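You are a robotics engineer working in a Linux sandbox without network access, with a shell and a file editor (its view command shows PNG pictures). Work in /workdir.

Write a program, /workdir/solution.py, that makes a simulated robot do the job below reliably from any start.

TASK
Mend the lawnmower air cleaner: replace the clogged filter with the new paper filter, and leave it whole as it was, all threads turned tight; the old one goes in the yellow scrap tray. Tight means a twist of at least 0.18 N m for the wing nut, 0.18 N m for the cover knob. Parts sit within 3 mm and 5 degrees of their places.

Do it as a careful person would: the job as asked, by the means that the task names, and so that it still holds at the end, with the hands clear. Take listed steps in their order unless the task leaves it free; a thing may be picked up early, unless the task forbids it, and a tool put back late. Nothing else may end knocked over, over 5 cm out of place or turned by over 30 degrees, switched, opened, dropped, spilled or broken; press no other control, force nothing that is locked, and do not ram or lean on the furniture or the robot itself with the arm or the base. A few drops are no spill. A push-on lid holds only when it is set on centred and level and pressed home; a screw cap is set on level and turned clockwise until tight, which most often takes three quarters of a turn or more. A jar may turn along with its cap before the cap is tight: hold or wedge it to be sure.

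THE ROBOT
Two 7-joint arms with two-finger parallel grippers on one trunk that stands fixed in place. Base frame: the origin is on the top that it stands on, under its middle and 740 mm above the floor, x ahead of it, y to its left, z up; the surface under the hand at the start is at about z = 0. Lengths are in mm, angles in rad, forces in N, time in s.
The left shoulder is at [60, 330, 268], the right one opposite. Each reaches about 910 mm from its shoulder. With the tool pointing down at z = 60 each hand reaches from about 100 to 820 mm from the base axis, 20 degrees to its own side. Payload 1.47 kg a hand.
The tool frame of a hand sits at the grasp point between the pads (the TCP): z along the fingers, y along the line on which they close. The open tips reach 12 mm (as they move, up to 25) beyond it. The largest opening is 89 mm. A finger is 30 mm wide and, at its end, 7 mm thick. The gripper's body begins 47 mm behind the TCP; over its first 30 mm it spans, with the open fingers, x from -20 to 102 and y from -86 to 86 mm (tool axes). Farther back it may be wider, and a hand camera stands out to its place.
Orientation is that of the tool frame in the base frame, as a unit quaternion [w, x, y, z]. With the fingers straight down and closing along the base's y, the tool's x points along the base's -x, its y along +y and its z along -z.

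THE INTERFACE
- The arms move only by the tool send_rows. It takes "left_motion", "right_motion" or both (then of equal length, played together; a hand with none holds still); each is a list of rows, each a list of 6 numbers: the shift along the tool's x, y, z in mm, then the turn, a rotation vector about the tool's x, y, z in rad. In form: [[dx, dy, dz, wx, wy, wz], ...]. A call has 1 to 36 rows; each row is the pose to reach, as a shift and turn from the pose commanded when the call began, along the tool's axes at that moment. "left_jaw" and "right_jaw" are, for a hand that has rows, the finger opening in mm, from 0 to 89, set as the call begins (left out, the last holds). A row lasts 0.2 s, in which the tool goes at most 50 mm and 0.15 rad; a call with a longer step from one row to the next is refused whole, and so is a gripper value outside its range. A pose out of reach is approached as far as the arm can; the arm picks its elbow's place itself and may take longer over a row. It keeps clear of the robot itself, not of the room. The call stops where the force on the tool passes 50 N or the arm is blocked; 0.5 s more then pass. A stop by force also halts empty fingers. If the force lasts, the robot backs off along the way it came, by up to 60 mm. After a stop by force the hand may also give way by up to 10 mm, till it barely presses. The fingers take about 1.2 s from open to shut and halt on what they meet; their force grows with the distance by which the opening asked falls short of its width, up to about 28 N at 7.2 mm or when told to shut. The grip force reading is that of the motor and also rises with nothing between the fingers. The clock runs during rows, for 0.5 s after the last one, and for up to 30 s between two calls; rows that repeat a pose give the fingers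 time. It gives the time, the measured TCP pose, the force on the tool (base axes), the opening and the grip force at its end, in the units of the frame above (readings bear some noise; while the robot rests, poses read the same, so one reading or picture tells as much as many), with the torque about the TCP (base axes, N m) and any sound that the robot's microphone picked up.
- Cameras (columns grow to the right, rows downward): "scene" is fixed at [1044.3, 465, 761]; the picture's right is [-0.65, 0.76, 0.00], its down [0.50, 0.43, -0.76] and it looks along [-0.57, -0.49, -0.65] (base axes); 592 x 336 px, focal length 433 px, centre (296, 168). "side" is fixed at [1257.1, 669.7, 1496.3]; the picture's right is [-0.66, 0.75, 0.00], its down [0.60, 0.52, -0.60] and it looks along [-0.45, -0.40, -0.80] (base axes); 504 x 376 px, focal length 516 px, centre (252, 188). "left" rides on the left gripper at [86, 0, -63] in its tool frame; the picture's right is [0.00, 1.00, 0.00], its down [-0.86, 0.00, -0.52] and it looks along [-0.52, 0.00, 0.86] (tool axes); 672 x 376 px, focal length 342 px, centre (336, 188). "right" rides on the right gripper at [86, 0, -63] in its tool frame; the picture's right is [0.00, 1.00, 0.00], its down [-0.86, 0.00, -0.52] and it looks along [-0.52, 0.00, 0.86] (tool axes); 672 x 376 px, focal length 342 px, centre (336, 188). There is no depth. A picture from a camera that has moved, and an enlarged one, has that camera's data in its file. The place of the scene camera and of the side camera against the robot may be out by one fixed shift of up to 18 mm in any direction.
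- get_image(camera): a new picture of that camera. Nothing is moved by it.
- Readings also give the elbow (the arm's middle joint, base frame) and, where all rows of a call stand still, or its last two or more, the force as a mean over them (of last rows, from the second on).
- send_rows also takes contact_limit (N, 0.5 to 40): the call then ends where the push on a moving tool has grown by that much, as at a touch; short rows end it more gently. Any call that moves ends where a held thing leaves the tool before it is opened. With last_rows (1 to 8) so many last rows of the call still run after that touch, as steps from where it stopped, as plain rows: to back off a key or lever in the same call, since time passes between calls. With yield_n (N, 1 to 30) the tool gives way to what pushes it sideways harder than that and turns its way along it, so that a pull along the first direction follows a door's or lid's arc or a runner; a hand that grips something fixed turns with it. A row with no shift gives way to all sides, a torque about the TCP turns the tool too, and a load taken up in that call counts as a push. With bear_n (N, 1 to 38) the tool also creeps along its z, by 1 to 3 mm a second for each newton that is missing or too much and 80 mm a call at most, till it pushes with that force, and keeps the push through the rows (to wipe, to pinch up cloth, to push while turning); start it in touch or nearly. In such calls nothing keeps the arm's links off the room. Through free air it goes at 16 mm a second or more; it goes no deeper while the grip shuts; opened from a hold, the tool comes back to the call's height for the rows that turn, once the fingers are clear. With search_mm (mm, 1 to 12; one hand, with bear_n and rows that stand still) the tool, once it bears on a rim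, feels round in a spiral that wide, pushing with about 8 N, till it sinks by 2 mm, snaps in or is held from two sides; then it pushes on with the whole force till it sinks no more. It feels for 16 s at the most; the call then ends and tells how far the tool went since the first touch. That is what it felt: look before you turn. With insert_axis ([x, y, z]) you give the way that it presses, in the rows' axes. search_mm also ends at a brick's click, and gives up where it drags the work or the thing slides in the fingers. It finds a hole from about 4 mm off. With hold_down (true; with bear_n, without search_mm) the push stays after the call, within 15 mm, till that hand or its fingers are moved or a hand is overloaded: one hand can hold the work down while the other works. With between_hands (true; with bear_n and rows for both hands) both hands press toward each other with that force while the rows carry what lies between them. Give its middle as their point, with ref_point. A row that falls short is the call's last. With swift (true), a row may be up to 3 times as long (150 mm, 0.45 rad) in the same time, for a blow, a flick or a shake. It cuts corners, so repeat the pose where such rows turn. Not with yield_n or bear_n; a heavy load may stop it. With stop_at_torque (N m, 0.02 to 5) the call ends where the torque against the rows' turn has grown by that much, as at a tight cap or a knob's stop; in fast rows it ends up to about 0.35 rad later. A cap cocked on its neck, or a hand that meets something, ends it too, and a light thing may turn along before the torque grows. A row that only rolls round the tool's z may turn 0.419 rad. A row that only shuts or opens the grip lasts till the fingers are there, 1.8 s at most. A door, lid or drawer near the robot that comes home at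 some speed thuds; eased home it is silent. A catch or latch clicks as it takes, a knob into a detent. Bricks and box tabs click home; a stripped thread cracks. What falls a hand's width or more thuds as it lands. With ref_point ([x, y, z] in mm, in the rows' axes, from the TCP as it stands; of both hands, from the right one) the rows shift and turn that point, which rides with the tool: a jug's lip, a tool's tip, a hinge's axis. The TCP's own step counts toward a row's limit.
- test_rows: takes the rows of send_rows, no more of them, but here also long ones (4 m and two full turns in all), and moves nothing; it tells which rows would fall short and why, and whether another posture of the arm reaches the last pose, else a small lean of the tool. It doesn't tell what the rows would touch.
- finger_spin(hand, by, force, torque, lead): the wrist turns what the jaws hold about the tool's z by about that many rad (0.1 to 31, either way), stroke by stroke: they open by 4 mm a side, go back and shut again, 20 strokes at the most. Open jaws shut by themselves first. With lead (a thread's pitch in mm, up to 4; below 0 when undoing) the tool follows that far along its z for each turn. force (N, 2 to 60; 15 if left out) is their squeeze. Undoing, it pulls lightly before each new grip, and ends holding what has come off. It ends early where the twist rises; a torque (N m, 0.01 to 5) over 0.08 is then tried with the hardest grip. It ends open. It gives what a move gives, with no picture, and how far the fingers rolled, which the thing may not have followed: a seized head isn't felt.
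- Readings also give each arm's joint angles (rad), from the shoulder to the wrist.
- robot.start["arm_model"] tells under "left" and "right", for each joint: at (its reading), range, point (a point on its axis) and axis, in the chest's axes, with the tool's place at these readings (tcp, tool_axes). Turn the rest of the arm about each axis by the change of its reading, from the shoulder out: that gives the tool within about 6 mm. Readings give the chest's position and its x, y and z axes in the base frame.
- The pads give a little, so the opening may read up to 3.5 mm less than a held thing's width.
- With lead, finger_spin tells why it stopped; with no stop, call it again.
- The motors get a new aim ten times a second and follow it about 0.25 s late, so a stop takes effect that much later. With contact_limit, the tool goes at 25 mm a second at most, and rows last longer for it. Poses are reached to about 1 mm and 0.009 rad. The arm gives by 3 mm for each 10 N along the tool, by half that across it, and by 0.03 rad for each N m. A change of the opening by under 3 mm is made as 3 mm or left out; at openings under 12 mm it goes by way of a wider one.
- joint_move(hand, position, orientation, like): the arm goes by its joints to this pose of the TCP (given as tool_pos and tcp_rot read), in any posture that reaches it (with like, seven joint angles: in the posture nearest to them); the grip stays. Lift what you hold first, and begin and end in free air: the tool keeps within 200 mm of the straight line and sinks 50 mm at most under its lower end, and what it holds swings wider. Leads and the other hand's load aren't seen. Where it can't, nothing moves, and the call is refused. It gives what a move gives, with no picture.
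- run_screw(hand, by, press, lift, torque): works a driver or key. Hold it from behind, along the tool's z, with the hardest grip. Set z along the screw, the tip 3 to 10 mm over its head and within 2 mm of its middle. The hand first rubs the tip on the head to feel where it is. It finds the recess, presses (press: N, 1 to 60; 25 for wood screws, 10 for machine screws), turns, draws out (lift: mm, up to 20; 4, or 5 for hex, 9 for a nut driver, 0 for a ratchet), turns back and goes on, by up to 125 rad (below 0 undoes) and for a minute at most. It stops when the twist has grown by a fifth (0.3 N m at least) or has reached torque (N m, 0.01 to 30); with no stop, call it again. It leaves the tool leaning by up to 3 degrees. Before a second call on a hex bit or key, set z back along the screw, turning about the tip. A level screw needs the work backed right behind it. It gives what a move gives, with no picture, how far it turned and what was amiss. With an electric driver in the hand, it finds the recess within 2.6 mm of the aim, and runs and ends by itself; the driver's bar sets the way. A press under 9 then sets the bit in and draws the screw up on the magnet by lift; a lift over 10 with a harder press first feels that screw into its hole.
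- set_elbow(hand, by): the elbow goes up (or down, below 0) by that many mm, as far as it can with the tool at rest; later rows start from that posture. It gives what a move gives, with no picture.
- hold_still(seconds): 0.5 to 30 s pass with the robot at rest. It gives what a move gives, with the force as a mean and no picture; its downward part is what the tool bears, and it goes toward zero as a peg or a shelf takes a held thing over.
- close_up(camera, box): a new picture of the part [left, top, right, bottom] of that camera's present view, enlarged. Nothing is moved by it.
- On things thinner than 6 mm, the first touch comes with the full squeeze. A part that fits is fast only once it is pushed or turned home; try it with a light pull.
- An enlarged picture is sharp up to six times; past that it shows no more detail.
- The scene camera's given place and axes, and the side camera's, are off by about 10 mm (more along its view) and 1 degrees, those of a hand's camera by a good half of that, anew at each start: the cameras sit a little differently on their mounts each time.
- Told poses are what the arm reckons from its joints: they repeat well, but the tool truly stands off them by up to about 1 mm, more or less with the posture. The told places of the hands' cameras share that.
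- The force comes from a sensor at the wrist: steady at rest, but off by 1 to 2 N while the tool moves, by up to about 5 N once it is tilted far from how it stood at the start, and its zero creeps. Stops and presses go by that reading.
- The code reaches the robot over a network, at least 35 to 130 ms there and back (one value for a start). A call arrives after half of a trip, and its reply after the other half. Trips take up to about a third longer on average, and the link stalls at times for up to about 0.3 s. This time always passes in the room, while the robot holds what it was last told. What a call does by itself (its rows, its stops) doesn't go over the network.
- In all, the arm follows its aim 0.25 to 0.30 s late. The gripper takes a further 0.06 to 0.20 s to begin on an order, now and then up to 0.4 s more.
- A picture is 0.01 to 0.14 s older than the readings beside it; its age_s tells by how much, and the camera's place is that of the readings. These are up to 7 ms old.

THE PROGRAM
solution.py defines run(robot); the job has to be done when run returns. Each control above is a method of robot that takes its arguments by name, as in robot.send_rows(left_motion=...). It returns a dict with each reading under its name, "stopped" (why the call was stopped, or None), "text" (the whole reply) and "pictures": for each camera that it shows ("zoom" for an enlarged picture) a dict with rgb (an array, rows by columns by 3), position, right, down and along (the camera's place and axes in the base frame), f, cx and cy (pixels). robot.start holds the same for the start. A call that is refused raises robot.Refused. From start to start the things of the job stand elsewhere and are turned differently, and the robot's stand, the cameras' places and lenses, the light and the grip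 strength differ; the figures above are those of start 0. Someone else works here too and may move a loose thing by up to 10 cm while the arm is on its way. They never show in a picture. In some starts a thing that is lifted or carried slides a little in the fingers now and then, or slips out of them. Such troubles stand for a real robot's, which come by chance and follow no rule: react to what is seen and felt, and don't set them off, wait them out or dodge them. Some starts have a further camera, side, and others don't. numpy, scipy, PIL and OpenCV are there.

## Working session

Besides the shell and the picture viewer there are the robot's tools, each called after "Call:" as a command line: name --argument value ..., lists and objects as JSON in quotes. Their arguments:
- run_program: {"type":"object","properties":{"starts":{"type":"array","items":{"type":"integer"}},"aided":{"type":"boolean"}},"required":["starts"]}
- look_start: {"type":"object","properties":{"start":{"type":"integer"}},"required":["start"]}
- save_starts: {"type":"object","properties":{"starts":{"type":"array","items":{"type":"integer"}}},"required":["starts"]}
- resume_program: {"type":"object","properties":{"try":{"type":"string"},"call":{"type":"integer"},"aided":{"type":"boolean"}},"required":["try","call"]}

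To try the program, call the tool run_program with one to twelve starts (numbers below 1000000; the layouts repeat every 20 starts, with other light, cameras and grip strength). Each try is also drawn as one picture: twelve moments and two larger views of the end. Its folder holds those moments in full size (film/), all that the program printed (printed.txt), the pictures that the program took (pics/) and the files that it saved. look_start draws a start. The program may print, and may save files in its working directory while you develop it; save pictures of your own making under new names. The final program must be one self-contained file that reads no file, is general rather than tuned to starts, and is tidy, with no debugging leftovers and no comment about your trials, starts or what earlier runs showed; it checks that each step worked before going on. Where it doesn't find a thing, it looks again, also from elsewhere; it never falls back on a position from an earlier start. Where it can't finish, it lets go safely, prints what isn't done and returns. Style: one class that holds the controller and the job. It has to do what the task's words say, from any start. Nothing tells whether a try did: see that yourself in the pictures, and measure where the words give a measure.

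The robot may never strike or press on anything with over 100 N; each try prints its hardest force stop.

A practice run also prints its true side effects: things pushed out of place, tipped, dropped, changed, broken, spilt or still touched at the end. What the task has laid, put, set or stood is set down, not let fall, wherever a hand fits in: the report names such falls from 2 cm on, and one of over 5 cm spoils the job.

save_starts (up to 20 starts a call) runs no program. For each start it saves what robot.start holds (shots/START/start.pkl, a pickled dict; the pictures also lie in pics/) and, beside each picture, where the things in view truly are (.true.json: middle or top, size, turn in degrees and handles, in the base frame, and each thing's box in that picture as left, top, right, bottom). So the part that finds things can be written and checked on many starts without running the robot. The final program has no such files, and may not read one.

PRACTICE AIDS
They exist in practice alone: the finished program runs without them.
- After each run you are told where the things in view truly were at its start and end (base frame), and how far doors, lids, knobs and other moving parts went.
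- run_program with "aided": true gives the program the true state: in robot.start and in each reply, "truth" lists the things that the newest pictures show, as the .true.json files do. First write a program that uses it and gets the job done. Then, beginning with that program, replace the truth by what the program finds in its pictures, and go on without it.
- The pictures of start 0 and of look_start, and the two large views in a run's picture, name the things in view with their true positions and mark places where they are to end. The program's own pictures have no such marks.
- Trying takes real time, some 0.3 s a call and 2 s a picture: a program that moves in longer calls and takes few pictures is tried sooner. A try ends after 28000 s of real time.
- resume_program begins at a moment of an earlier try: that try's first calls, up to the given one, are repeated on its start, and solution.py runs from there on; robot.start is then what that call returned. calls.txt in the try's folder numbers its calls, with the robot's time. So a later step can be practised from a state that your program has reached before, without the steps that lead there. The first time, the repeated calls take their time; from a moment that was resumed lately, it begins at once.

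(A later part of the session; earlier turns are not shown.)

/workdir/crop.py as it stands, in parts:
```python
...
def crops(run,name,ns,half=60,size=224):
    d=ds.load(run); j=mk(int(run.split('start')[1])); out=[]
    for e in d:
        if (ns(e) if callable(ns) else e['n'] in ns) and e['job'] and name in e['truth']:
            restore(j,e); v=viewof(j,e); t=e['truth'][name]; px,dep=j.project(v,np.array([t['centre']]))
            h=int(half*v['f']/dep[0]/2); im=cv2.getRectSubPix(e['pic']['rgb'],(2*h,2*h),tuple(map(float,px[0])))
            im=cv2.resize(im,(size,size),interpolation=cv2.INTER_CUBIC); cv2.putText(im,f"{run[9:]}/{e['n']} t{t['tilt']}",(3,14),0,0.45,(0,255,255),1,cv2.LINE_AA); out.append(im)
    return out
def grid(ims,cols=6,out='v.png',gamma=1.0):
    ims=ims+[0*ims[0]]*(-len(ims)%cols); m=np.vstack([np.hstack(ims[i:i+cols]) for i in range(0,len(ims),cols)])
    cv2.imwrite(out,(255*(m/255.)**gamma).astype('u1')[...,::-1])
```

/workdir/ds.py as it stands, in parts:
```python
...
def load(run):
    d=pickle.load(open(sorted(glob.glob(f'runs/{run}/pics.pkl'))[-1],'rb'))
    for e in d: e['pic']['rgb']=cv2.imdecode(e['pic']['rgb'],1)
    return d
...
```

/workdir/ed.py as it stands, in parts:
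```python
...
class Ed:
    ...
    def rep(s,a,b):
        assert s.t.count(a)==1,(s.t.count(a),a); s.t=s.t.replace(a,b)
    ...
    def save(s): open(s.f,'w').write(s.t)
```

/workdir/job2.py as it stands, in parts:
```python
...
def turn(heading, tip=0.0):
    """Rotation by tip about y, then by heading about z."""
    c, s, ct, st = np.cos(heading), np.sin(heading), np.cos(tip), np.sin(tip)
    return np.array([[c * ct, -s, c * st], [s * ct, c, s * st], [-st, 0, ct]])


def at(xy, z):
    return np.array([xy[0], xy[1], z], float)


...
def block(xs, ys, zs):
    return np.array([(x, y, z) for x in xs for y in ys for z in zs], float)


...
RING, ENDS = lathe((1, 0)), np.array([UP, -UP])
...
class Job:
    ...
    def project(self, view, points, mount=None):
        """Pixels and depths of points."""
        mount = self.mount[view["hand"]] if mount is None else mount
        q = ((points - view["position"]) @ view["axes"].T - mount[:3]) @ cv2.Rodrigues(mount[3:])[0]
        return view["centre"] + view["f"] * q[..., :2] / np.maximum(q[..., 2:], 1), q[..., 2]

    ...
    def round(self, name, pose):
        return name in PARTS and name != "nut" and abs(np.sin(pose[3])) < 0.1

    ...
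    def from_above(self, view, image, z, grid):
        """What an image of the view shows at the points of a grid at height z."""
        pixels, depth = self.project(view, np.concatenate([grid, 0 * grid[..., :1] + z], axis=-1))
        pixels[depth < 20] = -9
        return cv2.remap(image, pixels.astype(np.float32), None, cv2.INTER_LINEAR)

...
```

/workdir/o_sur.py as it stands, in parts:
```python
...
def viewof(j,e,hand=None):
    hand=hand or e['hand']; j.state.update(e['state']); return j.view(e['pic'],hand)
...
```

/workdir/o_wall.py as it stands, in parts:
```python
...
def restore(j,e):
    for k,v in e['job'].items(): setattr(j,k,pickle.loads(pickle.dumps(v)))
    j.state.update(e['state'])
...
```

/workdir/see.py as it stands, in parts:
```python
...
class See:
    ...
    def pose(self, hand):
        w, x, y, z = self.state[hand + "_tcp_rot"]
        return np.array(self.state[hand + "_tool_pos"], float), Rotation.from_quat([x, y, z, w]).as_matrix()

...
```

```bash
cd /workdir && cat dbg2.py; echo ------; cat har.py; echo ------; cat o_ex.py; echo ------; cat o_gr.py; echo -----; cat o_loc.py; echo ------; cat crop.py; echo -----; cat ds.py; ls
```

```text
import pickle, traceback, time
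NAMES={'knob':'cover knob','cover':'air filter cover','nut':'wing nut','old filter':'clogged filter','new filter':'paper filter','carburettor':'mower carburettor','tray':'yellow scrap tray','leaflet':'leaflet'}
SKIP=('play','order','run','<module>','_run_module_as_main','_run_code','attempt','f','wrapped')
QUIET=False
class Spy:
    def __init__(s,robot):
        s.r=robot; s.start=robot.start; s.Refused=robot.Refused; s.truth={}; s.n=0; s.f=open('trace.txt','w'); s.job=None; s.pics=[]; s.last={}; s.t=0
        s.take(robot.start)
        for k,p in robot.start['pictures'].items(): s.keep('start '+k,p,robot.start)
    def keep(s,tag,p,state):
        q=dict(p); q['rgb']=cv2.imencode('.png',p['rgb'])[1]; j=s.job
        s.pics.append(dict(tag=tag,n=s.n,pic=q,truth=dict(s.truth),now=list(s.now),held=j and j.held,hand=j and j.hand,state={k:v for k,v in state.items() if k not in ('pictures','truth','text')},
             job=j and {k:pickle.loads(pickle.dumps(getattr(j,k))) for k in ('mount','main','hand','stack','places','unsure','held','grip','aim','wall')}))
    def take(s,r):
        s.now={}
        for t in r.get('truth') or []:
            for k,v in NAMES.items():
                if t['name']==v and ('centre' in t or k not in s.now):
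                    s.now[k]=s.truth[k]=t
    def __getattr__(s,name):
        def f(**k):
            j=s.job; h=j.hand
            fr=[x.name for x in traceback.extract_stack()[:-1] if x.name not in SKIP][-4:]
            try: r=getattr(s.r,name)(**k)
            except s.Refused as e:
                print('REFUSED',name,'/'.join(fr),e,file=s.f,flush=True); raise
            s.n+=1; s.t=r.get('time',s.t); s.take(r)
            if name in ('get_image','close_up'):
                for c,p in r['pictures'].items(): s.keep('/'.join(fr),p,{**j.state,**r})
            if h+'_tool_pos' in r:
                p=np.array(r[h+'_tool_pos']); w,x,y,z=r[h+'_tcp_rot']; R=Rotation.from_quat([x,y,z,w]).as_matrix()
                inh=''
                if j.held in s.now:
                    t=s.now[j.held]; inh=f" in-hand {np.round(R.T@(np.array(t['centre'])-p),0)} tilt {t['tilt']} yaw {t['yaw']}"
                    q=R.T@(np.array(t['centre'])-p); old=s.last.get('inhand')
                    if old and old[0]==j.held and name=='send_rows' and j.held not in j.stack and abs(q-old[1]).max()>2.2 and not QUIET: print('   SLID',j.held,np.round(old[1]),np.round(q),'w',r[h+'_gripper_width'],'call',s.n,r['time'],'/'.join(fr))
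                    s.last['inhand']=(j.held,q)
                elif not j.held: s.last['inhand']=None
                print(s.n,r.get('time'),name,h[0],'/'.join(fr),p,'lean',round(float(np.arccos(np.clip(-R[2,2],-1,1))),2),'q',np.round(r[h+'_joint angles'][4:],1),'elb',np.round(r[h+'_elbow']),'F',r[h+'_wrist_force'],'Tz',r[h+'_ft_torque'][2],'w',r[h+'_gripper_width'],j.held,inh,(r['stopped'] or '')[:150],[l for l in r['text'].split('\n') if not l.startswith(('time','left_','right_','chest','left j','right j','stopped','hardest','stops so'))] or '',file=s.f,flush=True)
            else: print(s.n,name,'/'.join(fr),r.get('text','')[:200],file=s.f,flush=True)
            for k_,t in s.now.items():
                c=np.array(t.get('centre',t.get('top')))
                if k_ in s.last and k_!=j.held and np.linalg.norm((c-s.last[k_])[:2])>4 and k_!=getattr(s,'was',None): QUIET or print('   MOVED',k_,s.last[k_],'->',c,t.get('tilt'),'call',s.n,'/'.join(fr)); print('   MOVED',k_,s.last[k_],c,file=s.f)
                s.last[k_]=c
            s.was=j.held
            return r
        return f
class Watched(Job):
    def note(s,what,x):
        if isinstance(x,list):
            t=s.robot.truth.get({'calibration':'carburettor','nut on stud':'nut'}.get(what,what))
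            c=np.array(t.get('centre',t.get('top')))[:2] if t else np.zeros(2)
            x=' | '.join(f"{a:.2f} {b:.2f} d{np.round(p[:2]-c,1)} h{np.degrees(p[2]):.0f}/{t and t['yaw']} tip{p[3]:.1f} z{p[4]:.0f}" for a,b,p in x)
        print('   NOTE',what,x,file=s.robot.f,flush=True)
    def attempt(s,step,*a):
        print('STEP',step.__name__,a,file=s.robot.f,flush=True)
        def wrapped(*b):
            try: return step(*b)
            except (RuntimeError,s.robot.Refused) as e:
                print('  at call',s.robot.n,'/'.join(x.name for x in traceback.extract_tb(e.__traceback__) if x.name not in SKIP),end=' '); print('TROUBLE',e,file=s.robot.f,flush=True); raise
        return Job.attempt(s,wrapped,*a)
    def recover(s):
        try: return Job.recover(s)
        except (RuntimeError,s.robot.Refused) as e:
            print('  at call',s.robot.n,'/'.join(x.name for x in traceback.extract_tb(e.__traceback__) if x.name not in SKIP),end=' '); print('TROUBLE',e,file=s.robot.f,flush=True); raise
def run(robot):
    spy=Spy(robot); job=Watched(spy); spy.job=job; t0=time.process_time()
    try: job.run()
    except Exception as e:
        print('CRASH',spy.n,repr(e)[:200],[(x.name,x.lineno) for x in traceback.extract_tb(e.__traceback__)])
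    print('main',job.main,'calls',spy.n,'sim',spy.t,'cpu',round(time.process_time()-t0))
    pickle.dump(spy.pics,open('pics.pkl','wb'))
------


PLAN=[('knob',1),('cover',2),('nut',3),('new filter',1)]
CAP=800
class Harness(Watched):
    def order(s,c,**k):
        if s.robot.n>CAP: raise KeyError('cap')
        return Watched.order(s,c,**k)
    def examine(s,name):
        Watched.examine(s,name); t=s.robot.truth[name]; p=s.places.get(name)
        if p is None: print(f" [stud {t['centre']}]",end=''); return
        d=np.linalg.norm(p[:2]-t['centre'][:2]); ok=abs(np.degrees(p[3])-t['tilt'])<15 and d<4
        print(f" {t['tilt']}"+('' if ok else f"(!est {np.degrees(p[3]):.0f} d{d:.0f} call {s.robot.n})")+('' if s.hand==s.main else 'o'),end='')
    def toss(s,name,rng):
        flip=rng.random()<(0.6 if name=='knob' else 0.3)
        s.fetch(name,s.main,0.6 if flip else 0.0); hand=s.hand; lean=-rng.uniform(1.5,1.7) if flip else rng.uniform(1.1,1.5); found=[]
        for c,spot in s.free_spots(name,[hand]):
            for h in np.arange(12)*PI/6:
                found.append((spot+(0,0,rng.uniform(220,240)),turn(h)@DOWN@turn(0,lean)))
        P,R=map(np.array,zip(*found)); cost=s.strain(hand,P,R,89)+rng.uniform(0,1,len(P))+np.maximum(0,260-np.linalg.norm((P-247*R[...,2])[:,:2]-s.places['carburettor'][:2],axis=1))/20
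        _,p,R=s.first_in_reach([(cost[i],P[i],R[i]) for i in np.argsort(cost)],0); s.missed=[]
        s.hop(p,R); s.held=None; s.jaws(80); s.order('hold_still',seconds=3)
        s.go_home(); q=at(p,240); s.hop(q,s.axes(hand,q,0.0))
        s.unsure.add(name)
    def erect(s,name):
        s.fetch(name,s.main); s.look(); t=s.robot.truth[name]; p,R=s.tool(s.hand)
        print(' => tilt',t['tilt'],np.round(R.T@(t['centre']-p))[:2],'call',s.robot.n)
    def run(s):
        rng=np.random.default_rng(int(abs(s.state['right_tool_pos'][0]*10)))
        s.attempt(s.survey)
        for name,n in PLAN:
            s.attempt(s.remove,name)
            for k in range(n):
                print(name,end=':')
                if s.held: s.attempt(s.park,name)
                s.attempt(s.toss,name,rng); s.attempt(s.erect,name)
            if s.held: s.attempt(s.park,name)
    def park(s,name):
        if s.held: s.set_down(s.free_spots(name,[s.main]))
Watched_=Watched
def run(robot):
    spy=Spy(robot); job=Harness(spy); spy.job=job; t0=time.process_time()
    try: job.run()
    except Exception as e:
        print('CRASH',spy.n,repr(e)[:200],[(x.name,x.lineno) for x in traceback.extract_tb(e.__traceback__)][-4:])
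    print('main',job.main,'calls',spy.n,'sim',spy.t,'cpu',round(time.process_time()-t0))
    pickle.dump(spy.pics,open('pics.pkl','wb'))
QUIET=True
------
from crop import *
import sys,time
def run(r,only=None):
    d=ds.load(r); j=mk(int(r.split('start')[1])); notes=[]
    j.note=lambda *a: notes.append(a)
    la=[e for e in d if e['job'] and 'look_around' in e['tag']]
    groups=[]
    for e in la:
        k=d.index(e) if 0 else [i for i,x in enumerate(d) if x is e][0]
        if groups and groups[-1][0]==k-1 and len(groups[-1][1])<3 and e['n']-groups[-1][1][-1]['n']<12: groups[-1][0]=k; groups[-1][1].append(e)
        else: groups.append([k,[e]])
    for _,g in groups:
        name=sorted(g[0]['job']['unsure'])[0]; t=g[-1]['truth'][name]
        if only and name not in only: continue
        views=[]
        for e in g: restore(j,e); views.append(viewof(j,e))
        rough=j.places[name]
        if np.linalg.norm(rough[:2]-t['centre'][:2])>60 and '-f' not in sys.argv: continue
        t0=time.time(); p=j.detect(views,name); res=notes[-1][1]; hole=''
        if p is not None and name=='knob' and p[3]==0: hole=(j.shows_hole(views,p),notes[-1][1])
        print(r,g[-1]['n'],len(g),name,t['tilt'],t['yaw'],'->',None if p is None else (round(np.degrees(p[3])),round(np.degrees(p[2])),np.round(p[:2]-t['centre'][:2],1),p[4]),hole,' | '.join(f"{a:.2f} {b:.2f} t{q[3]:.1f}" for a,b,q in sorted(res,key=lambda x:-x[0]-2*x[1])[:3]),round(time.time()-t0,1),flush=True)
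if __name__=='__main__': run(sys.argv[1],[a for a in sys.argv[2:] if a[0]!='-'])
------
from crop import *
import importlib,job2_f
def show(j,name,pose,n=3,wanted=0.0):
    j.places[name]=np.array(pose,float)
    for h in HANDS:
        j.hand=h; t0=time.time(); g=j.grasps(h,name,j.places[name],wanted)
        for o in g[:n]: a=o[2].T@o[6][:,2]; print(' ',name,h,round(o[0],1),np.round(o[1],1),'z',np.round(o[2][:,2],2),'axis',np.round(a,2),o[3],o[4],'roll',round(j.roll(h,o[1],o[2]),2),len(g),round(time.time()-t0,2))
def at_(run,n):
    d=ds.load(run); j=mk(int(run.split('start')[1])); e=[e for e in d if e['n']<=n][-1]; restore(j,e); j.unsure={}; print(run,n); return j
j=at_('031_start9',133); show(j,'cover',[458,176,np.radians(275),PI/2,0])
j=at_('031_start10',79); show(j,'knob',[336,83,PI/2,PI/2,0],2);show(j,'knob',[336,76,0,PI/2,0],2)
j=at_('031_start4',491); show(j,'nut',[291,228,np.radians(187),2.29,0],2)
j=at_('031_start1',366); show(j,'nut',[386,95,np.radians(65),0,9.6],2)
j=at_('031_start12',703); show(j,'nut',[347,193,np.radians(-37),2.29,0],2); show(j,'nut',[450,0,0.7,PI/2,0],2);  show(j,'nut',[450,0,0.7,PI,0],2)
print('normal'); o=job2_f.Job(Fake(j.robot.start)); 
for name in PARTS:
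    j.places.pop('nut',0); P=dict(j.places); show(j,name,[420,-60,0.3,0,0],1)
    for k in ('places','stack','wall','aim','state'): setattr(o,k,getattr(j,k))
    g=o.grasps('right',name,j.places[name],0.0)[0]; print('    old',round(g[0],1),np.round(g[1],1)); j.places=P
show(j,'old filter',[228,14,0,0,78],1,0.3)
-----
from crop import *
import sys,time,glob,collections
out=collections.defaultdict(list)
for r in sorted(sum([glob.glob(f'runs/{a}*') for a in sys.argv[1:]],[])):
    r=r[5:]
    try: d=ds.load(r)
    except Exception: continue
    j=mk(int(r.split('start')[1])); notes=[]; j.note=lambda *a: notes.append(a)
    for e in d:
        if e['job'] and ('pick/locate' in e['tag'] or 'set_down/locate' in e['tag']):
            restore(j,e); p=j.tool(e['hand'])[0]
            c=[n for n in j.places if n in PARTS]
            name=min(c,key=lambda n:np.linalg.norm(j.places[n][:2]-p[:2])); t=e['truth'][name]
            if len(j.places[name])!=5: continue
            q=j.detect([viewof(j,e)],name); best=max(notes[-1][1],key=lambda x:x[0]+2*x[1]) if notes[-1][1] else (0,0)
            err=None if q is None else np.linalg.norm(q[:2]-t['centre'][:2])
            out[name].append((best[0],best[1],err or 0))
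            if err is None or err>2.5: print(r,e['n'],name,t['tilt'],err,np.round(best[:2],2),np.round(np.linalg.norm(j.places[name][:2]-t['centre'][:2])))
for k,v in out.items(): print(k,len(v),np.round(np.percentile(v,[0,10,50,100],axis=0),2).tolist())
------
from o_wall import *
def crops(run,name,ns,half=60,size=224):
    d=ds.load(run); j=mk(int(run.split('start')[1])); out=[]
    for e in d:
        if (ns(e) if callable(ns) else e['n'] in ns) and e['job'] and name in e['truth']:
            restore(j,e); v=viewof(j,e); t=e['truth'][name]; px,dep=j.project(v,np.array([t['centre']]))
            h=int(half*v['f']/dep[0]/2); im=cv2.getRectSubPix(e['pic']['rgb'],(2*h,2*h),tuple(map(float,px[0])))
            im=cv2.resize(im,(size,size),interpolation=cv2.INTER_CUBIC); cv2.putText(im,f"{run[9:]}/{e['n']} t{t['tilt']}",(3,14),0,0.45,(0,255,255),1,cv2.LINE_AA); out.append(im)
    return out
def grid(ims,cols=6,out='v.png',gamma=1.0):
    ims=ims+[0*ims[0]]*(-len(ims)%cols); m=np.vstack([np.hstack(ims[i:i+cols]) for i in range(0,len(ims),cols)])
    cv2.imwrite(out,(255*(m/255.)**gamma).astype('u1')[...,::-1])
-----
import pickle,glob,numpy as np,cv2,sys
def load(run):
    d=pickle.load(open(sorted(glob.glob(f'runs/{run}/pics.pkl'))[-1],'rb'))
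    for e in d: e['pic']['rgb']=cv2.imdecode(e['pic']['rgb'],1)
    return d
def sheet(ims,cols=4,w=448,out='v.png',tags=None):
    h=int(w*376/672); rows=(len(ims)+cols-1)//cols
    m=np.zeros((rows*h,cols*w,3),'u1')
    for i,im in enumerate(ims):
        t=cv2.resize(np.ascontiguousarray(im),(w,h),interpolation=cv2.INTER_AREA)
        if tags: cv2.putText(t,tags[i],(3,14),0,0.45,(0,255,255),1,cv2.LINE_AA)
        m[(i//cols)*h:(i//cols+1)*h,(i%cols)*w:(i%cols+1)*w]=t
    cv2.imwrite(out,m[...,::-1])
if __name__=='__main__':
    d=load(sys.argv[1]); pats=sys.argv[4:]
    d=[e for e in d if not pats or any(p in e['tag'] for p in pats)]
    sheet([e['pic']['rgb'] for e in d],int(sys.argv[2]),int(sys.argv[3]),tags=[f"{e['n']} {e['tag'][-24:]}" for e in d])
base_exp.py
c1.py
c2.py
c3.py
cal_016_start0.pkl
cal_017_start0.pkl
cal_017_start11.pkl
cal_017_start13.pkl
cal_017_start14.pkl
cal_017_start15.pkl
cal_017_start17.pkl
cal_017_start4.pkl
cal_017_start6.pkl
cal_017_start8.pkl
cal_017_start9.pkl
crop.py
dbg0.py
dbg1.py
dbg2.py
ds.py
e1.py
e10.py
e2.py
e3.py
e4.py
e5.py
e6.py
e7.py
e8.py
e9.py
ed.py
har.py
job0.py
job1.py
job2.py
job2_a.py
job2_b.py
job2_c.py
job2_d.py
job2_e.py
job2_f.py
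m_left0.png
m_left1.png
m_right0.png
m_right1.png
m_scene0.png
m_scene1.png
mont.py
mounts.pkl
o_ex.py
o_gr.py
o_grasp.py
o_knobstud.py
o_loc.py
o_nutstud.py
o_nutstud2.py
o_scores.py
o_stud.py
o_sur.py
o_wall.py
ortho.py
p1.py
p2.py
p3.py
p4.py
p5.py
p6.py
pics
runs
see.py
shots
solution.py
start0
survey.py
t_bun.py
t_cal.py
t_col.py
t_loc.py
t_mast.py
t_ov.py
t_sur.py
tr.sh
v.png
v1.png
x1.py
x2.py
x3.py
x4.py
```

```bash
cd /workdir && cat o_wall.py | head -30; echo -----; cat o_sur.py; echo ----; cat ed.py; cat tr.sh; ls runs | tail -30; df -h . | tail -1
```

```text
import sys,glob
from o_sur import *
def restore(j,e):
    for k,v in e['job'].items(): setattr(j,k,pickle.loads(pickle.dumps(v)))
    j.state.update(e['state'])
def survey_views(j,d):
    views=[viewof(j,e,e['tag'][6:]) for e in d if e['tag'] in('start left','start right')]
    sv=[e for e in d if e['tag']=='survey']
    return views+[viewof(j,e,HANDS[i%2]) for i,e in enumerate(sv)]
def wall(j,views):
    pose=j.places['leaflet']; views=[j.masked(v) for v in views]
    t,dd=np.meshgrid(np.arange(-800,800,10.),np.arange(110,210,2.))
    best=[]
    for a in pose[2]+np.arange(-0.26,0.26,0.01):
        R=turn(a); grid=at(pose,0)+t[...,None]*R[:,0]+dd[...,None]*R[:,1]; tot=0
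        for v in views:
            px,depth=j.project(v,grid); px[depth<20]=-9; px=px.astype(np.float32)
            seen=cv2.erode(cv2.remap(cv2.erode(v['seen'],np.ones((19,19))),px,None,cv2.INTER_NEAREST),np.ones((9,3)))[2:-2]
            lg=np.log(cv2.remap(v['rgb'],px,None,cv2.INTER_LINEAR)+4)
            tot=tot+(np.clip((lg[:-4]-lg[4:])[...,1]-0.15,0,.5)*seen).sum(axis=1)
        best.append((tot.max(),a,dd[2+tot.argmax(),0]))
    return max(best),np.median([b[0] for b in best])
if __name__=='__main__':
  ims=[]
  for r in sorted(glob.glob('runs/02[23]_*')):
    run=r[5:]; d=ds.load(run); j=mk(int(run.split('start')[1])); views=survey_views(j,d)
    restore(j,[e for e in d if 'unscrew' in e['tag']][0]); t0=time.time()
    (s,a,dist),med=wall(j,views); pose=j.places['leaflet']
    print(run,round(s),round(med),'leaflet',round(np.degrees(pose[2])),'wall',round(np.degrees(a),1),dist,'offset',round(pose[:2]@turn(a)[:2,1]+dist),round(time.time()-t0,1))
    g=np.stack(np.meshgrid(np.arange(-150,1100,4.),np.arange(-900,900,4.),indexing='ij'),-1); acc=np.zeros(g.shape[:2]+(3,),np.float32); n=np.zeros(g.shape[:2],np.float32)
-----
import sys,time,pickle,numpy as np,cv2,ds
import job2 as J
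from job2 import *
NAMES={'knob':'cover knob','cover':'air filter cover','nut':'wing nut','old filter':'clogged filter','new filter':'paper filter','carburettor':'mower carburettor','tray':'yellow scrap tray','leaflet':'leaflet'}
class Fake:
    Refused=KeyError
    def __init__(s,start): s.start=start
def mk(n):
    st=pickle.load(open(f'shots/{n%20}/start.pkl','rb')); return Job(Fake(st))
def viewof(j,e,hand=None):
    hand=hand or e['hand']; j.state.update(e['state']); return j.view(e['pic'],hand)
if __name__=='__main__':
  ims=[]
  for run in sys.argv[1:]:
    d=ds.load(run); j=mk(int(run.split('start')[1])); t0=time.time()
    views=[]
    for e in d:
        if e['tag'] in('start left','start right'): views.append(viewof(j,e,e['tag'][6:]))
        elif e['tag']=='picture' and e['n']<5: views.append(viewof(j,e))
    tr=d[8]['truth']
    def note(name,res):
        t=tr.get({'carburettor':'carb'}.get(name,name))
        if t and res: print('  ',name,round(res[0][0],2),np.round(res[0][2][:2]-np.array(t.get('centre',t.get('top')))[:2]),round(np.degrees(res[0][2][2])),t['yaw'])
    j.note=note
    print(run,len(views),j.place_all(views),round(time.time()-t0,1))
    j.wood=sum(j.from_above(j.masked(v),'wood',0,BENCH) for v in views)
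    im=np.clip(128+j.wood*60,0,255).astype('u1'); im=cv2.resize(cv2.cvtColor(im,cv2.COLOR_GRAY2BGR),None,fx=4,fy=4,interpolation=0)
    px=lambda p:(int((p[1]+805)*.4),int((p[0]+155)*.4))
    for c in j.columns(): cv2.circle(im,px(c),int(c[2]*.4),(255,0,0),1)
    for c,sp in j.free_spots('cover',['right']): cv2.circle(im,px(sp),15,(0,200,0),2)
    ims.append(im[::-1,::-1].copy())
  cv2.imwrite('v.png',np.vstack([np.hstack(ims[i:i+2]) for i in range(0,len(ims),2)])[...,::-1])
----
import re
class Ed:
    def __init__(s,f='job2.py'): s.f=f; s.t=open(f).read()
    def rep(s,a,b):
        assert s.t.count(a)==1,(s.t.count(a),a); s.t=s.t.replace(a,b)
    def meth(s,name,body):
        m=re.search(r'    def '+name+r'\(.*?(?=\n\n    def |\n\n    # ----|\n\n\ndef )',s.t,re.S); assert m,name
        s.t=s.t[:m.start()]+body.strip('\n')+s.t[m.end():]
    def save(s): open(s.f,'w').write(s.t)
#!/bin/bash
# tr.sh RUN from to [width]
awk -v a=$2 -v b=$3 '{if($1 ~ /^[0-9]+$/) n=$1} n>=a&&n<=b' runs/$1/trace.txt | sed -e "s/elb \[[^]]*\]//" -e "s/send_rows //" -e 's/hop\/travel/hop/' -e 's/stopped in row/row/' -e 's/  */ /g' | cut -c1-${4:-260}
023_start112
023_start113
024_start107
025_start102
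025_start105
025_start106
025_start108
025_start111
025_start112
025_start114
025_start115
025_start116
025_start117
025_start118
025_start119
026_start105
026_start119
027_start3
027_start9
028_start3
028_start9
029_start3
030_start3
030_start9
031_start1
031_start10
031_start12
031_start4
031_start7
031_start9
/dev/vda        252G  4.1G   78G   6% /
```

```bash
cd /workdir && cp job2.py job2_g.py && cat > p7.py <<'EOF'
from ed import Ed
e=Ed()
e.rep('''(RING[8::16], 8, 34), (ENDS, 7, 14)],''','''(RING[8::16], 8, 34), (ENDS, 7, 14), (RING[2::4], 7, 32)],''')
e.rep('''cost = 4 * (not true) + 5 * left_over''','''cost = 4 * (not true) + 0.5 * k + 5 * left_over''')
e.save()
EOF
python p7.py && python o_gr.py 2>&1 | cut -c1-170
python - <<'EOF'
from crop import *
grid(crops('031_start1','nut',lambda e:355<=e['n']<=370,200,336),3)
EOF
```

```text
031_start9 133
  cover left 13.2 [459.8 200.5  47.6] z [-0.34 -0.33 -0.88] axis [ 0.96 -0.    0.3 ] 89 False roll 1.29 450 0.04
  cover left 14.0 [458.8 197.2  44.5] z [-0.38 -0.03 -0.92] axis [-1. -0.  0.] 89 False roll -1.92 450 0.04
  cover left 14.2 [459.8 200.5  47.6] z [-0.34 -0.33 -0.88] axis [ 0.96 -0.    0.3 ] 85.5 False roll 1.29 450 0.04
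  cover right 21.2 [455.6 202.9  47. ] z [-0.05  0.56 -0.83] axis [-0.83 -0.   -0.56] 89 False roll -0.85 450 0.04
  cover right 23.7 [455.4 205.3  44.9] z [-0.03  0.29 -0.96] axis [-0.96 -0.   -0.3 ] 89 False roll -0.79 450 0.04
  cover right 25.3 [455.6 202.9  47. ] z [-0.05  0.56 -0.83] axis [-0.83 -0.   -0.56] 85.5 False roll -0.85 450 0.04
031_start10 79
  knob left 14.1 [336.   73.   28.6] z [-0. -0. -1.] axis [ 1. -0. -0.] 53.5 False roll -2.32 232 0.03
  knob left 14.2 [336.   73.   28.6] z [ 0.  0. -1.] axis [-1.  0.  0.] 53.5 False roll 0.82 232 0.03
  knob right 12.1 [336.   73.   28.6] z [-0. -0. -1.] axis [ 1. -0. -0.] 53.5 False roll -0.6 232 0.03
  knob right 12.5 [333.1  73.   31.3] z [ 0.2  -0.   -0.98] axis [ 1. -0. -0.] 53.5 False roll -0.53 232 0.03
  knob left 15.2 [336.   66.   28.6] z [ 0.  0. -1.] axis [-0. -1. -0.] 39.0 False roll 0.81 232 0.03
  knob left 15.2 [336.   61.8  28.6] z [ 0.    0.3  -0.96] axis [-0. -1. -0.] 39.0 False roll 0.7 232 0.03
  knob right 15.2 [336.   61.8  28.6] z [-0.    0.3  -0.96] axis [-0.  1. -0.] 39.0 False roll -0.69 232 0.03
  knob right 15.2 [336.   66.   28.6] z [ 0. -0. -1.] axis [-0.  1. -0.] 39.0 False roll -0.61 232 0.03
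031_start4 491
  nut left 17.9 [281.1 229.4  25.2] z [-0.  0. -1.] axis [-0.73  0.2   0.66] 52 False roll -0.28 76 0.02
  nut left 18.3 [280.3 226.7  25.2] z [-0. -0. -1.] axis [-0.75 -0.    0.66] 54 False roll -0.56 76 0.02
  nut right 15.9 [281.1 229.4  25.2] z [ 0. -0. -1.] axis [ 0.73 -0.2   0.66] 52 False roll -1.8 76 0.02
  nut right 16.2 [280.3 226.7  25.2] z [ 0.  0. -1.] axis [0.75 0.   0.66] 54 False roll -2.07 76 0.02
031_start1 366
  nut left 1021.6 [396.2  90.2  37. ] z [-0.74  0.34 -0.58] axis [ 0.81  0.   -0.58] 24.6 False roll 3.01 200 0.03
  nut left 1287.0 [394.3 102.6  37. ] z [-0.6  -0.55 -0.58] axis [ 0.81  0.   -0.58] 41.0 False roll 2.15 200 0.03
  nut right 928.2 [396.2  90.2  37. ] z [-0.74  0.34 -0.58] axis [ 0.81  0.   -0.58] 24.6 False roll -2.08 200 0.03
  nut right 1482.5 [394.3 102.6  37. ] z [-0.6  -0.55 -0.58] axis [ 0.81  0.   -0.58] 41.0 False roll -3.01 200 0.03
031_start12 703
  nut left 28.7 [356.3 189.3  25.2] z [-0.  0. -1.] axis [0.73 0.2  0.66] 52 False roll -0.06 76 0.02
  nut left 32.9 [356.3 189.3  25.2] z [-0.  0. -1.] axis [0.73 0.2  0.66] 41 False roll -0.06 76 0.02
  nut right 27.0 [350.6 191.6  29.5] z [-0.52  0.21 -0.83] axis [-0.97 -0.2   0.13] 52 False roll -1.88 76 0.02
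  nut right 28.6 [356.3 189.3  25.2] z [-0.  0. -1.] axis [0.73 0.2  0.66] 52 False roll 1.43 76 0.02
  nut left 8.4 [450.8   0.6  25.2] z [-0. -0. -1.] axis [ 1. -0. -0.] 54 False roll -1.4 120 0.02
  nut left 9.1 [455.6   4.7  28.6] z [-0.23 -0.19 -0.96] axis [ 0.96 -0.   -0.3 ] 54 False roll -1.28 120 0.02
  nut right 8.4 [450.8   0.6  25.2] z [-0. -0. -1.] axis [ 1. -0. -0.] 54 False roll 0.0 120 0.02
  nut right 9.1 [455.6   4.7  28.6] z [-0.23 -0.19 -0.96] axis [ 0.96 -0.   -0.3 ] 54 False roll 0.0 120 0.02
  nut left 16.8 [448.   -1.7  29.5] z [ 0.4   0.34 -0.85] axis [0.52 0.   0.85] 54.0 False roll 1.53 188 0.03
  nut left 16.8 [450.    0.   25.2] z [-0. -0. -1.] axis [0. 0. 1.] 54.0 False roll -1.4 188 0.03
  nut right 15.7 [448.7   1.6  29.5] z [ 0.34 -0.4  -0.85] axis [0.52 0.   0.85] 35.6 False roll -1.36 188 0.03
  nut right 15.7 [450.    0.   25.2] z [ 0. -0. -1.] axis [0. 0. 1.] 35.6 False roll -1.57 188 0.03
normal
  old filter left 0.8 [420.  -60.   57.1] z [ 0.  0. -1.] axis [-0.  0. -1.] 76 True roll 2.21 1152 0.09
  old filter right 0.6 [420.  -60.   57.1] z [ 0. -0. -1.] axis [-0.  0. -1.] 76 True roll -1.82 1152 0.09
    old 0.6 [420.  -60.   57.1]
  new filter left 0.9 [420.  -60.   53.1] z [ 0.  0. -1.] axis [-0.  0. -1.] 76 True roll 2.21 1152 0.09
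  new filter right 0.6 [420.  -60.   53.1] z [ 0. -0. -1.] axis [-0.  0. -1.] 76 True roll -1.82 1152 0.09
    old 0.6 [420.  -60.   53.1]
  nut left 7.7 [413.9 -61.9  28.6] z [ 0.28  0.09 -0.96] axis [ 0.3   0.   -0.96] 54.0 False roll -1.24 200 0.03
  nut right 1.8 [420.  -60.   26.3] z [ 0. -0. -1.] axis [-0.  0. -1.] 35.6 True roll -1.23 200 0.03
    old 1.0 [420.  -60.   26.3]
  cover left 0.4 [420.  -60.   88.1] z [-0. -0. -1.] axis [-0.  0. -1.] 67.6 True roll -0.93 1504 0.13
  cover right 0.4 [420.  -60.   88.1] z [ 0. -0. -1.] axis [-0.  0. -1.] 67.6 True roll -1.62 1504 0.12
    old 0.4 [420.  -60.   88.1]
  knob left 1.8 [420.  -60.   26.3] z [ 0.  0. -1.] axis [-0.  0. -1.] 53.5 True roll 2.21 640 0.05
  knob right 1.2 [420.  -60.   26.3] z [ 0. -0. -1.] axis [-0.  0. -1.] 53.5 True roll -1.62 640 0.05
    old 0.9 [420.  -60.   26.3]
  old filter left 1.2 [225.5  11.5 134.6] z [ 0.21  0.21 -0.96] axis [ 0.3   0.   -0.96] 76 True roll -2.03 1152 0.09
  old filter right 1.2 [225.5  16.5 134.6] z [ 0.21 -0.21 -0.96] axis [ 0.3   0.   -0.96] 76 True roll 2.05 1152 0.09
```

View /workdir/v.png

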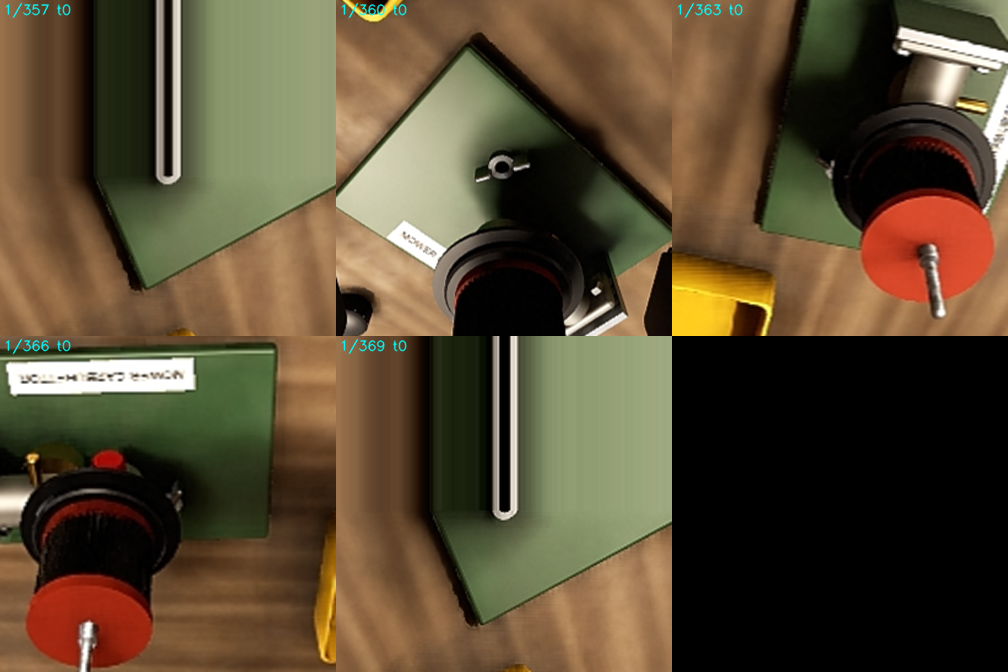

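```bash
cd /workdir && cat > o_carb.py <<'EOF'
from crop import *
ims=[]
for run in ['031_start1','031_start9']:
    d=ds.load(run); j=mk(int(run.split('start')[1]))
    e0=[e for e in d if 'unscrew' in e['tag']][0]
    for e in [e for e in d if 'calibrate' in e['tag']][:4]:
        restore(j,e0); v=viewof(j,e); pose=j.places['carburettor']; im=e['pic']['rgb'].copy()
        R=turn(pose[2])
        for u in range(-80,81,20):
            for z,c in ((10,(255,255,0)),(40,(0,255,255))):
                px,_=j.project(v,(at(pose,0)+R@(u,0,z))[None]); cv2.circle(im,tuple(map(int,px[0])),2 if u else 4,c if u<=0 else (255,0,255),-1)
        ims.append(im[:, 90:590])
    print(run,pose,e0['truth']['carburettor'])
grid(ims,2)
EOF
python o_carb.py
```

```text
Traceback (most recent call last):
  File "/workdir/o_carb.py", line 5, in <module>
    e0=[e for e in d if 'unscrew' in e['tag']][0]
       ~~~~~~~~~~~~~~~~~~~~~~~~~~~~~~~~~~~~~~~^^^
IndexError: list index out of range
```

View /workdir/v.png

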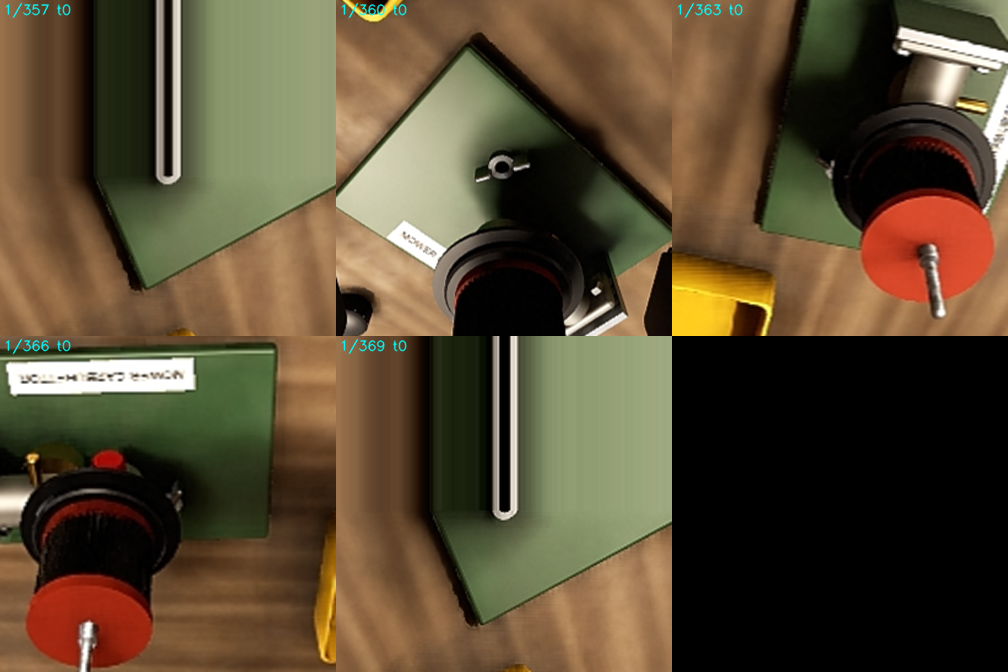

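```bash
cd /workdir && python - <<'EOF'
import ds
d=ds.load('031_start1'); print([(e['n'],e['tag']) for e in d[:16]])
EOF
sed -i "s/e0=\[e for e in d if 'unscrew' in e\['tag'\]\]\[0\]/e0=[e for e in d if 'on_stud' in e['tag']][0]/" o_carb.py && python o_carb.py
```

```text
[(0, 'start scene'), (0, 'start right'), (0, 'start left'), (0, 'start side'), (3, 'survey'), (4, 'survey'), (9, 'survey/calibrate/look_at_stud/look'), (11, 'survey/calibrate/look_at_stud/look'), (13, 'survey/calibrate/look_at_stud/look'), (15, 'survey/calibrate/look_at_stud/look'), (17, 'on_stud/view_carburettor/look_at_stud/look'), (53, 'remove/set_down/locate/look'), (56, 'fetch/pick/locate/look'), (68, 'examine/examine/locate/look'), (71, 'examine/examine/look_around/look'), (74, 'examine/examine/look_around/look')]
031_start1 [356.43143726  61.34757418   1.60100877   0.           0.        ] {'name': 'mower carburettor', 'centre': [357.0, 60.0, 84.0], 'size': [190.0, 140.0, 168.0], 'yaw': -88.0, 'tilt': 0, 'foot_top_z': [0.0, 168.0]}
031_start9 [247.78564562 -36.58851724   1.40626205   0.           0.        ] {'name': 'mower carburettor', 'centre': [248.0, -37.0, 84.0], 'size': [190.0, 140.0, 168.0], 'yaw': -100.0, 'tilt': 0, 'foot_top_z': [0.0, 168.0]}
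```

View /workdir/v.png

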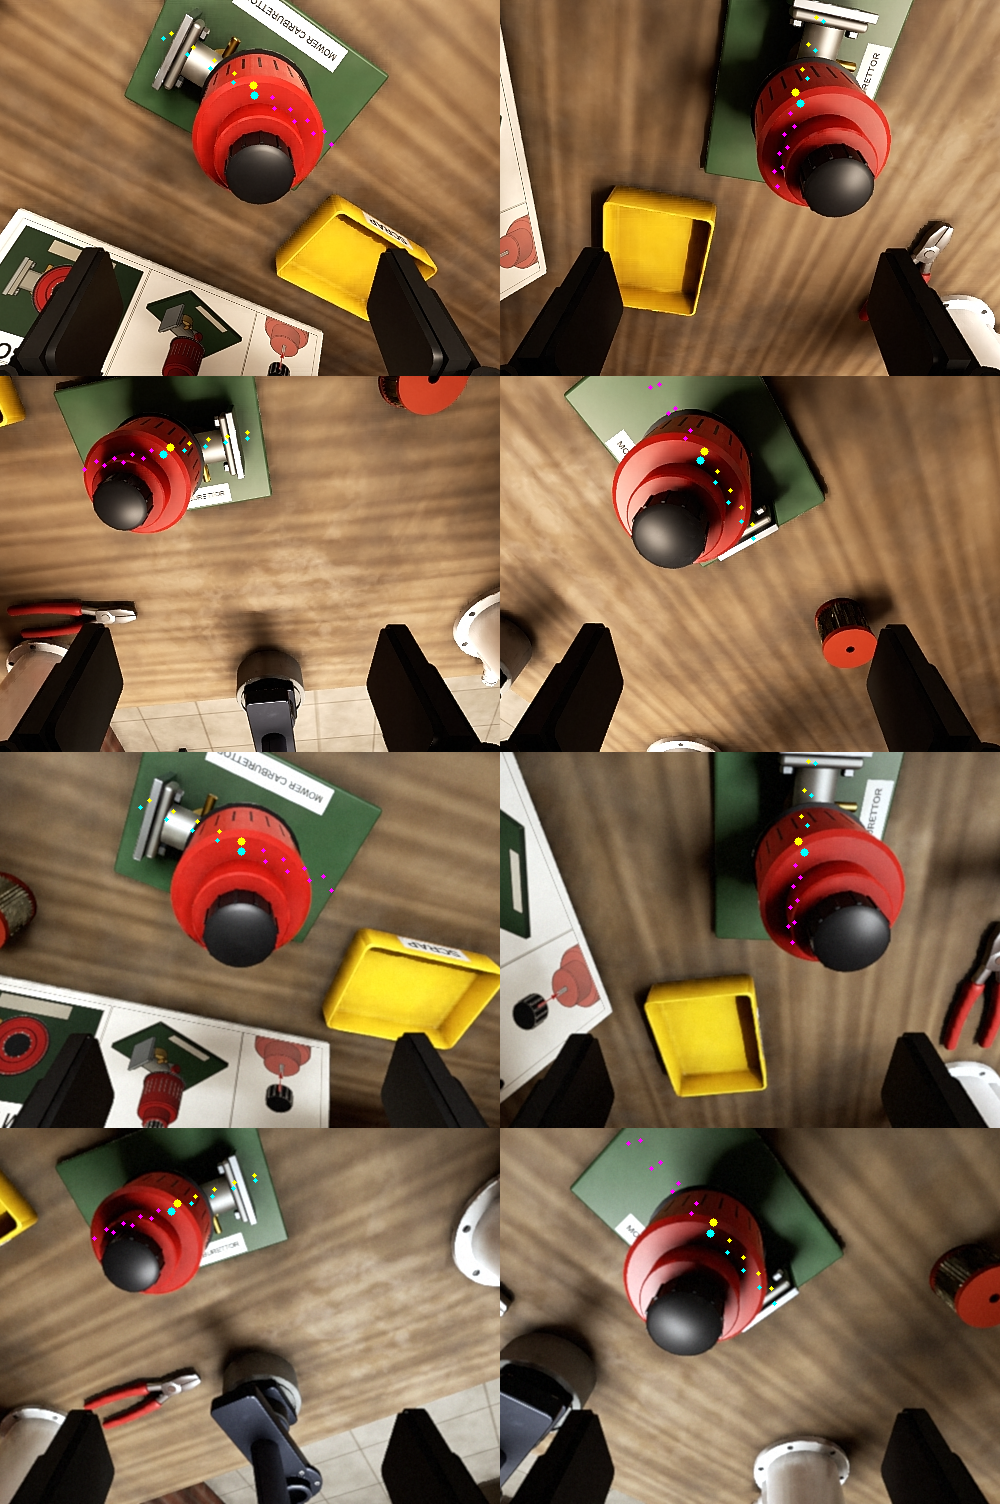

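```bash
cd /workdir && cat > o_end.py <<'EOF'
from crop import *
import glob
for r in sorted(glob.glob('runs/02[2356]_*')+glob.glob('runs/031_*')):
    run=r[5:]
    try: d=ds.load(run)
    except Exception: continue
    j=mk(int(run.split('start')[1]))
    es=[e for e in d if 'calibrate' in e['tag']][-4:]
    k=[i for i,e in enumerate(d) if e is es[-1]][0]; e0=d[k+1]
    if not e0['job'] or 'carburettor' not in e0['job']['places']: print(run,'skip'); continue
    restore(j,e0); pose=j.places['carburettor'].copy()
    if len(pose)!=5: print(run,'old'); continue
    views=[viewof(j,e) for e in es]
    yaw=np.radians(e0['truth']['carburettor']['yaw']); s=np.sign(np.cos(yaw-pose[2]))
    out=[]
    for end in (s,-s):
        grid_=pose[:2]+(block(end*np.arange(46,70,2),np.arange(-10,11,2),[0])@turn(pose[2]).T)[None,:,:2]
        out.append([round(float(sum(np.maximum(0,j.from_above(v,v['maps'][c],55,grid_)).mean() for v in views)),2) for c in ('grey','white','green')])
    print(run,out)
EOF
python o_end.py
```

```text
022_start0 [[1.79, 1.21, 1.42], [0.06, 0.01, 2.48]]
022_start9 [[2.38, 1.58, 2.09], [0.1, 0.56, 2.53]]
023_start101 [[2.49, 1.52, 1.53], [0.13, 0.55, 2.14]]
023_start102 [[2.75, 1.6, 2.34], [0.53, 0.28, 2.74]]
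023_start103 [[2.49, 1.83, 1.74], [0.0, 0.0, 2.86]]
023_start104 [[2.86, 1.84, 2.8], [0.0, 1.49, 2.75]]
023_start105 [[1.92, 1.52, 1.5], [0.02, 0.28, 2.99]]
023_start106 [[2.21, 1.72, 1.19], [0.02, 0.24, 2.85]]
023_start107 [[2.55, 1.46, 1.93], [0.09, 0.82, 2.26]]
023_start108 [[2.33, 1.64, 1.82], [0.0, 0.0, 2.93]]
023_start110 [[1.78, 1.78, 1.79], [0.01, 1.21, 3.27]]
023_start111 [[2.24, 1.67, 1.96], [0.0, 0.03, 2.78]]
023_start112 [[2.24, 1.53, 1.46], [0.55, 0.32, 2.65]]
023_start113 [[1.78, 1.54, 1.5], [0.0, 0.05, 2.93]]
025_start102 [[3.13, 1.88, 2.52], [0.57, 0.19, 2.64]]
025_start105 [[1.82, 1.48, 1.4], [0.0, 0.09, 2.89]]
025_start106 [[2.19, 1.77, 1.19], [0.01, 0.16, 2.58]]
025_start108 [[2.78, 1.77, 2.11], [0.0, 0.0, 2.8]]
025_start111 [[2.57, 0.89, 1.65], [0.0, 0.3, 3.31]]
025_start112 [[0.79, 0.79, 0.68], [0.0, 0.0, 3.01]]
025_start114 [[2.24, 2.32, 2.38], [0.08, 0.11, 1.18]]
025_start115 [[2.53, 1.24, 0.75], [0.45, 0.12, 2.62]]
025_start116 [[2.17, 1.21, 1.25], [0.01, 0.0, 2.99]]
025_start117 [[2.79, 1.55, 1.8], [0.0, 0.03, 1.89]]
025_start118 [[2.9, 1.96, 2.56], [0.61, 0.65, 1.69]]
025_start119 [[2.39, 1.66, 2.4], [0.01, 0.0, 2.44]]
026_start105 [[1.85, 1.48, 1.41], [0.0, 0.1, 2.88]]
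026_start119 [[2.45, 1.7, 2.45], [0.01, 0.0, 2.52]]
031_start1 [[1.37, 1.85, 1.66], [0.0, 0.65, 1.04]]
031_start10 [[2.16, 2.32, 1.95], [1.37, 0.55, 1.91]]
031_start12 [[0.5, 0.5, 0.28], [0.0, 0.0, 2.77]]
031_start4 [[3.1, 2.21, 2.09], [0.97, 0.6, 1.78]]
031_start7 [[2.35, 1.01, 1.93], [0.12, 0.2, 2.09]]
031_start9 [[2.45, 1.93, 2.45], [0.17, 0.52, 1.44]]
```

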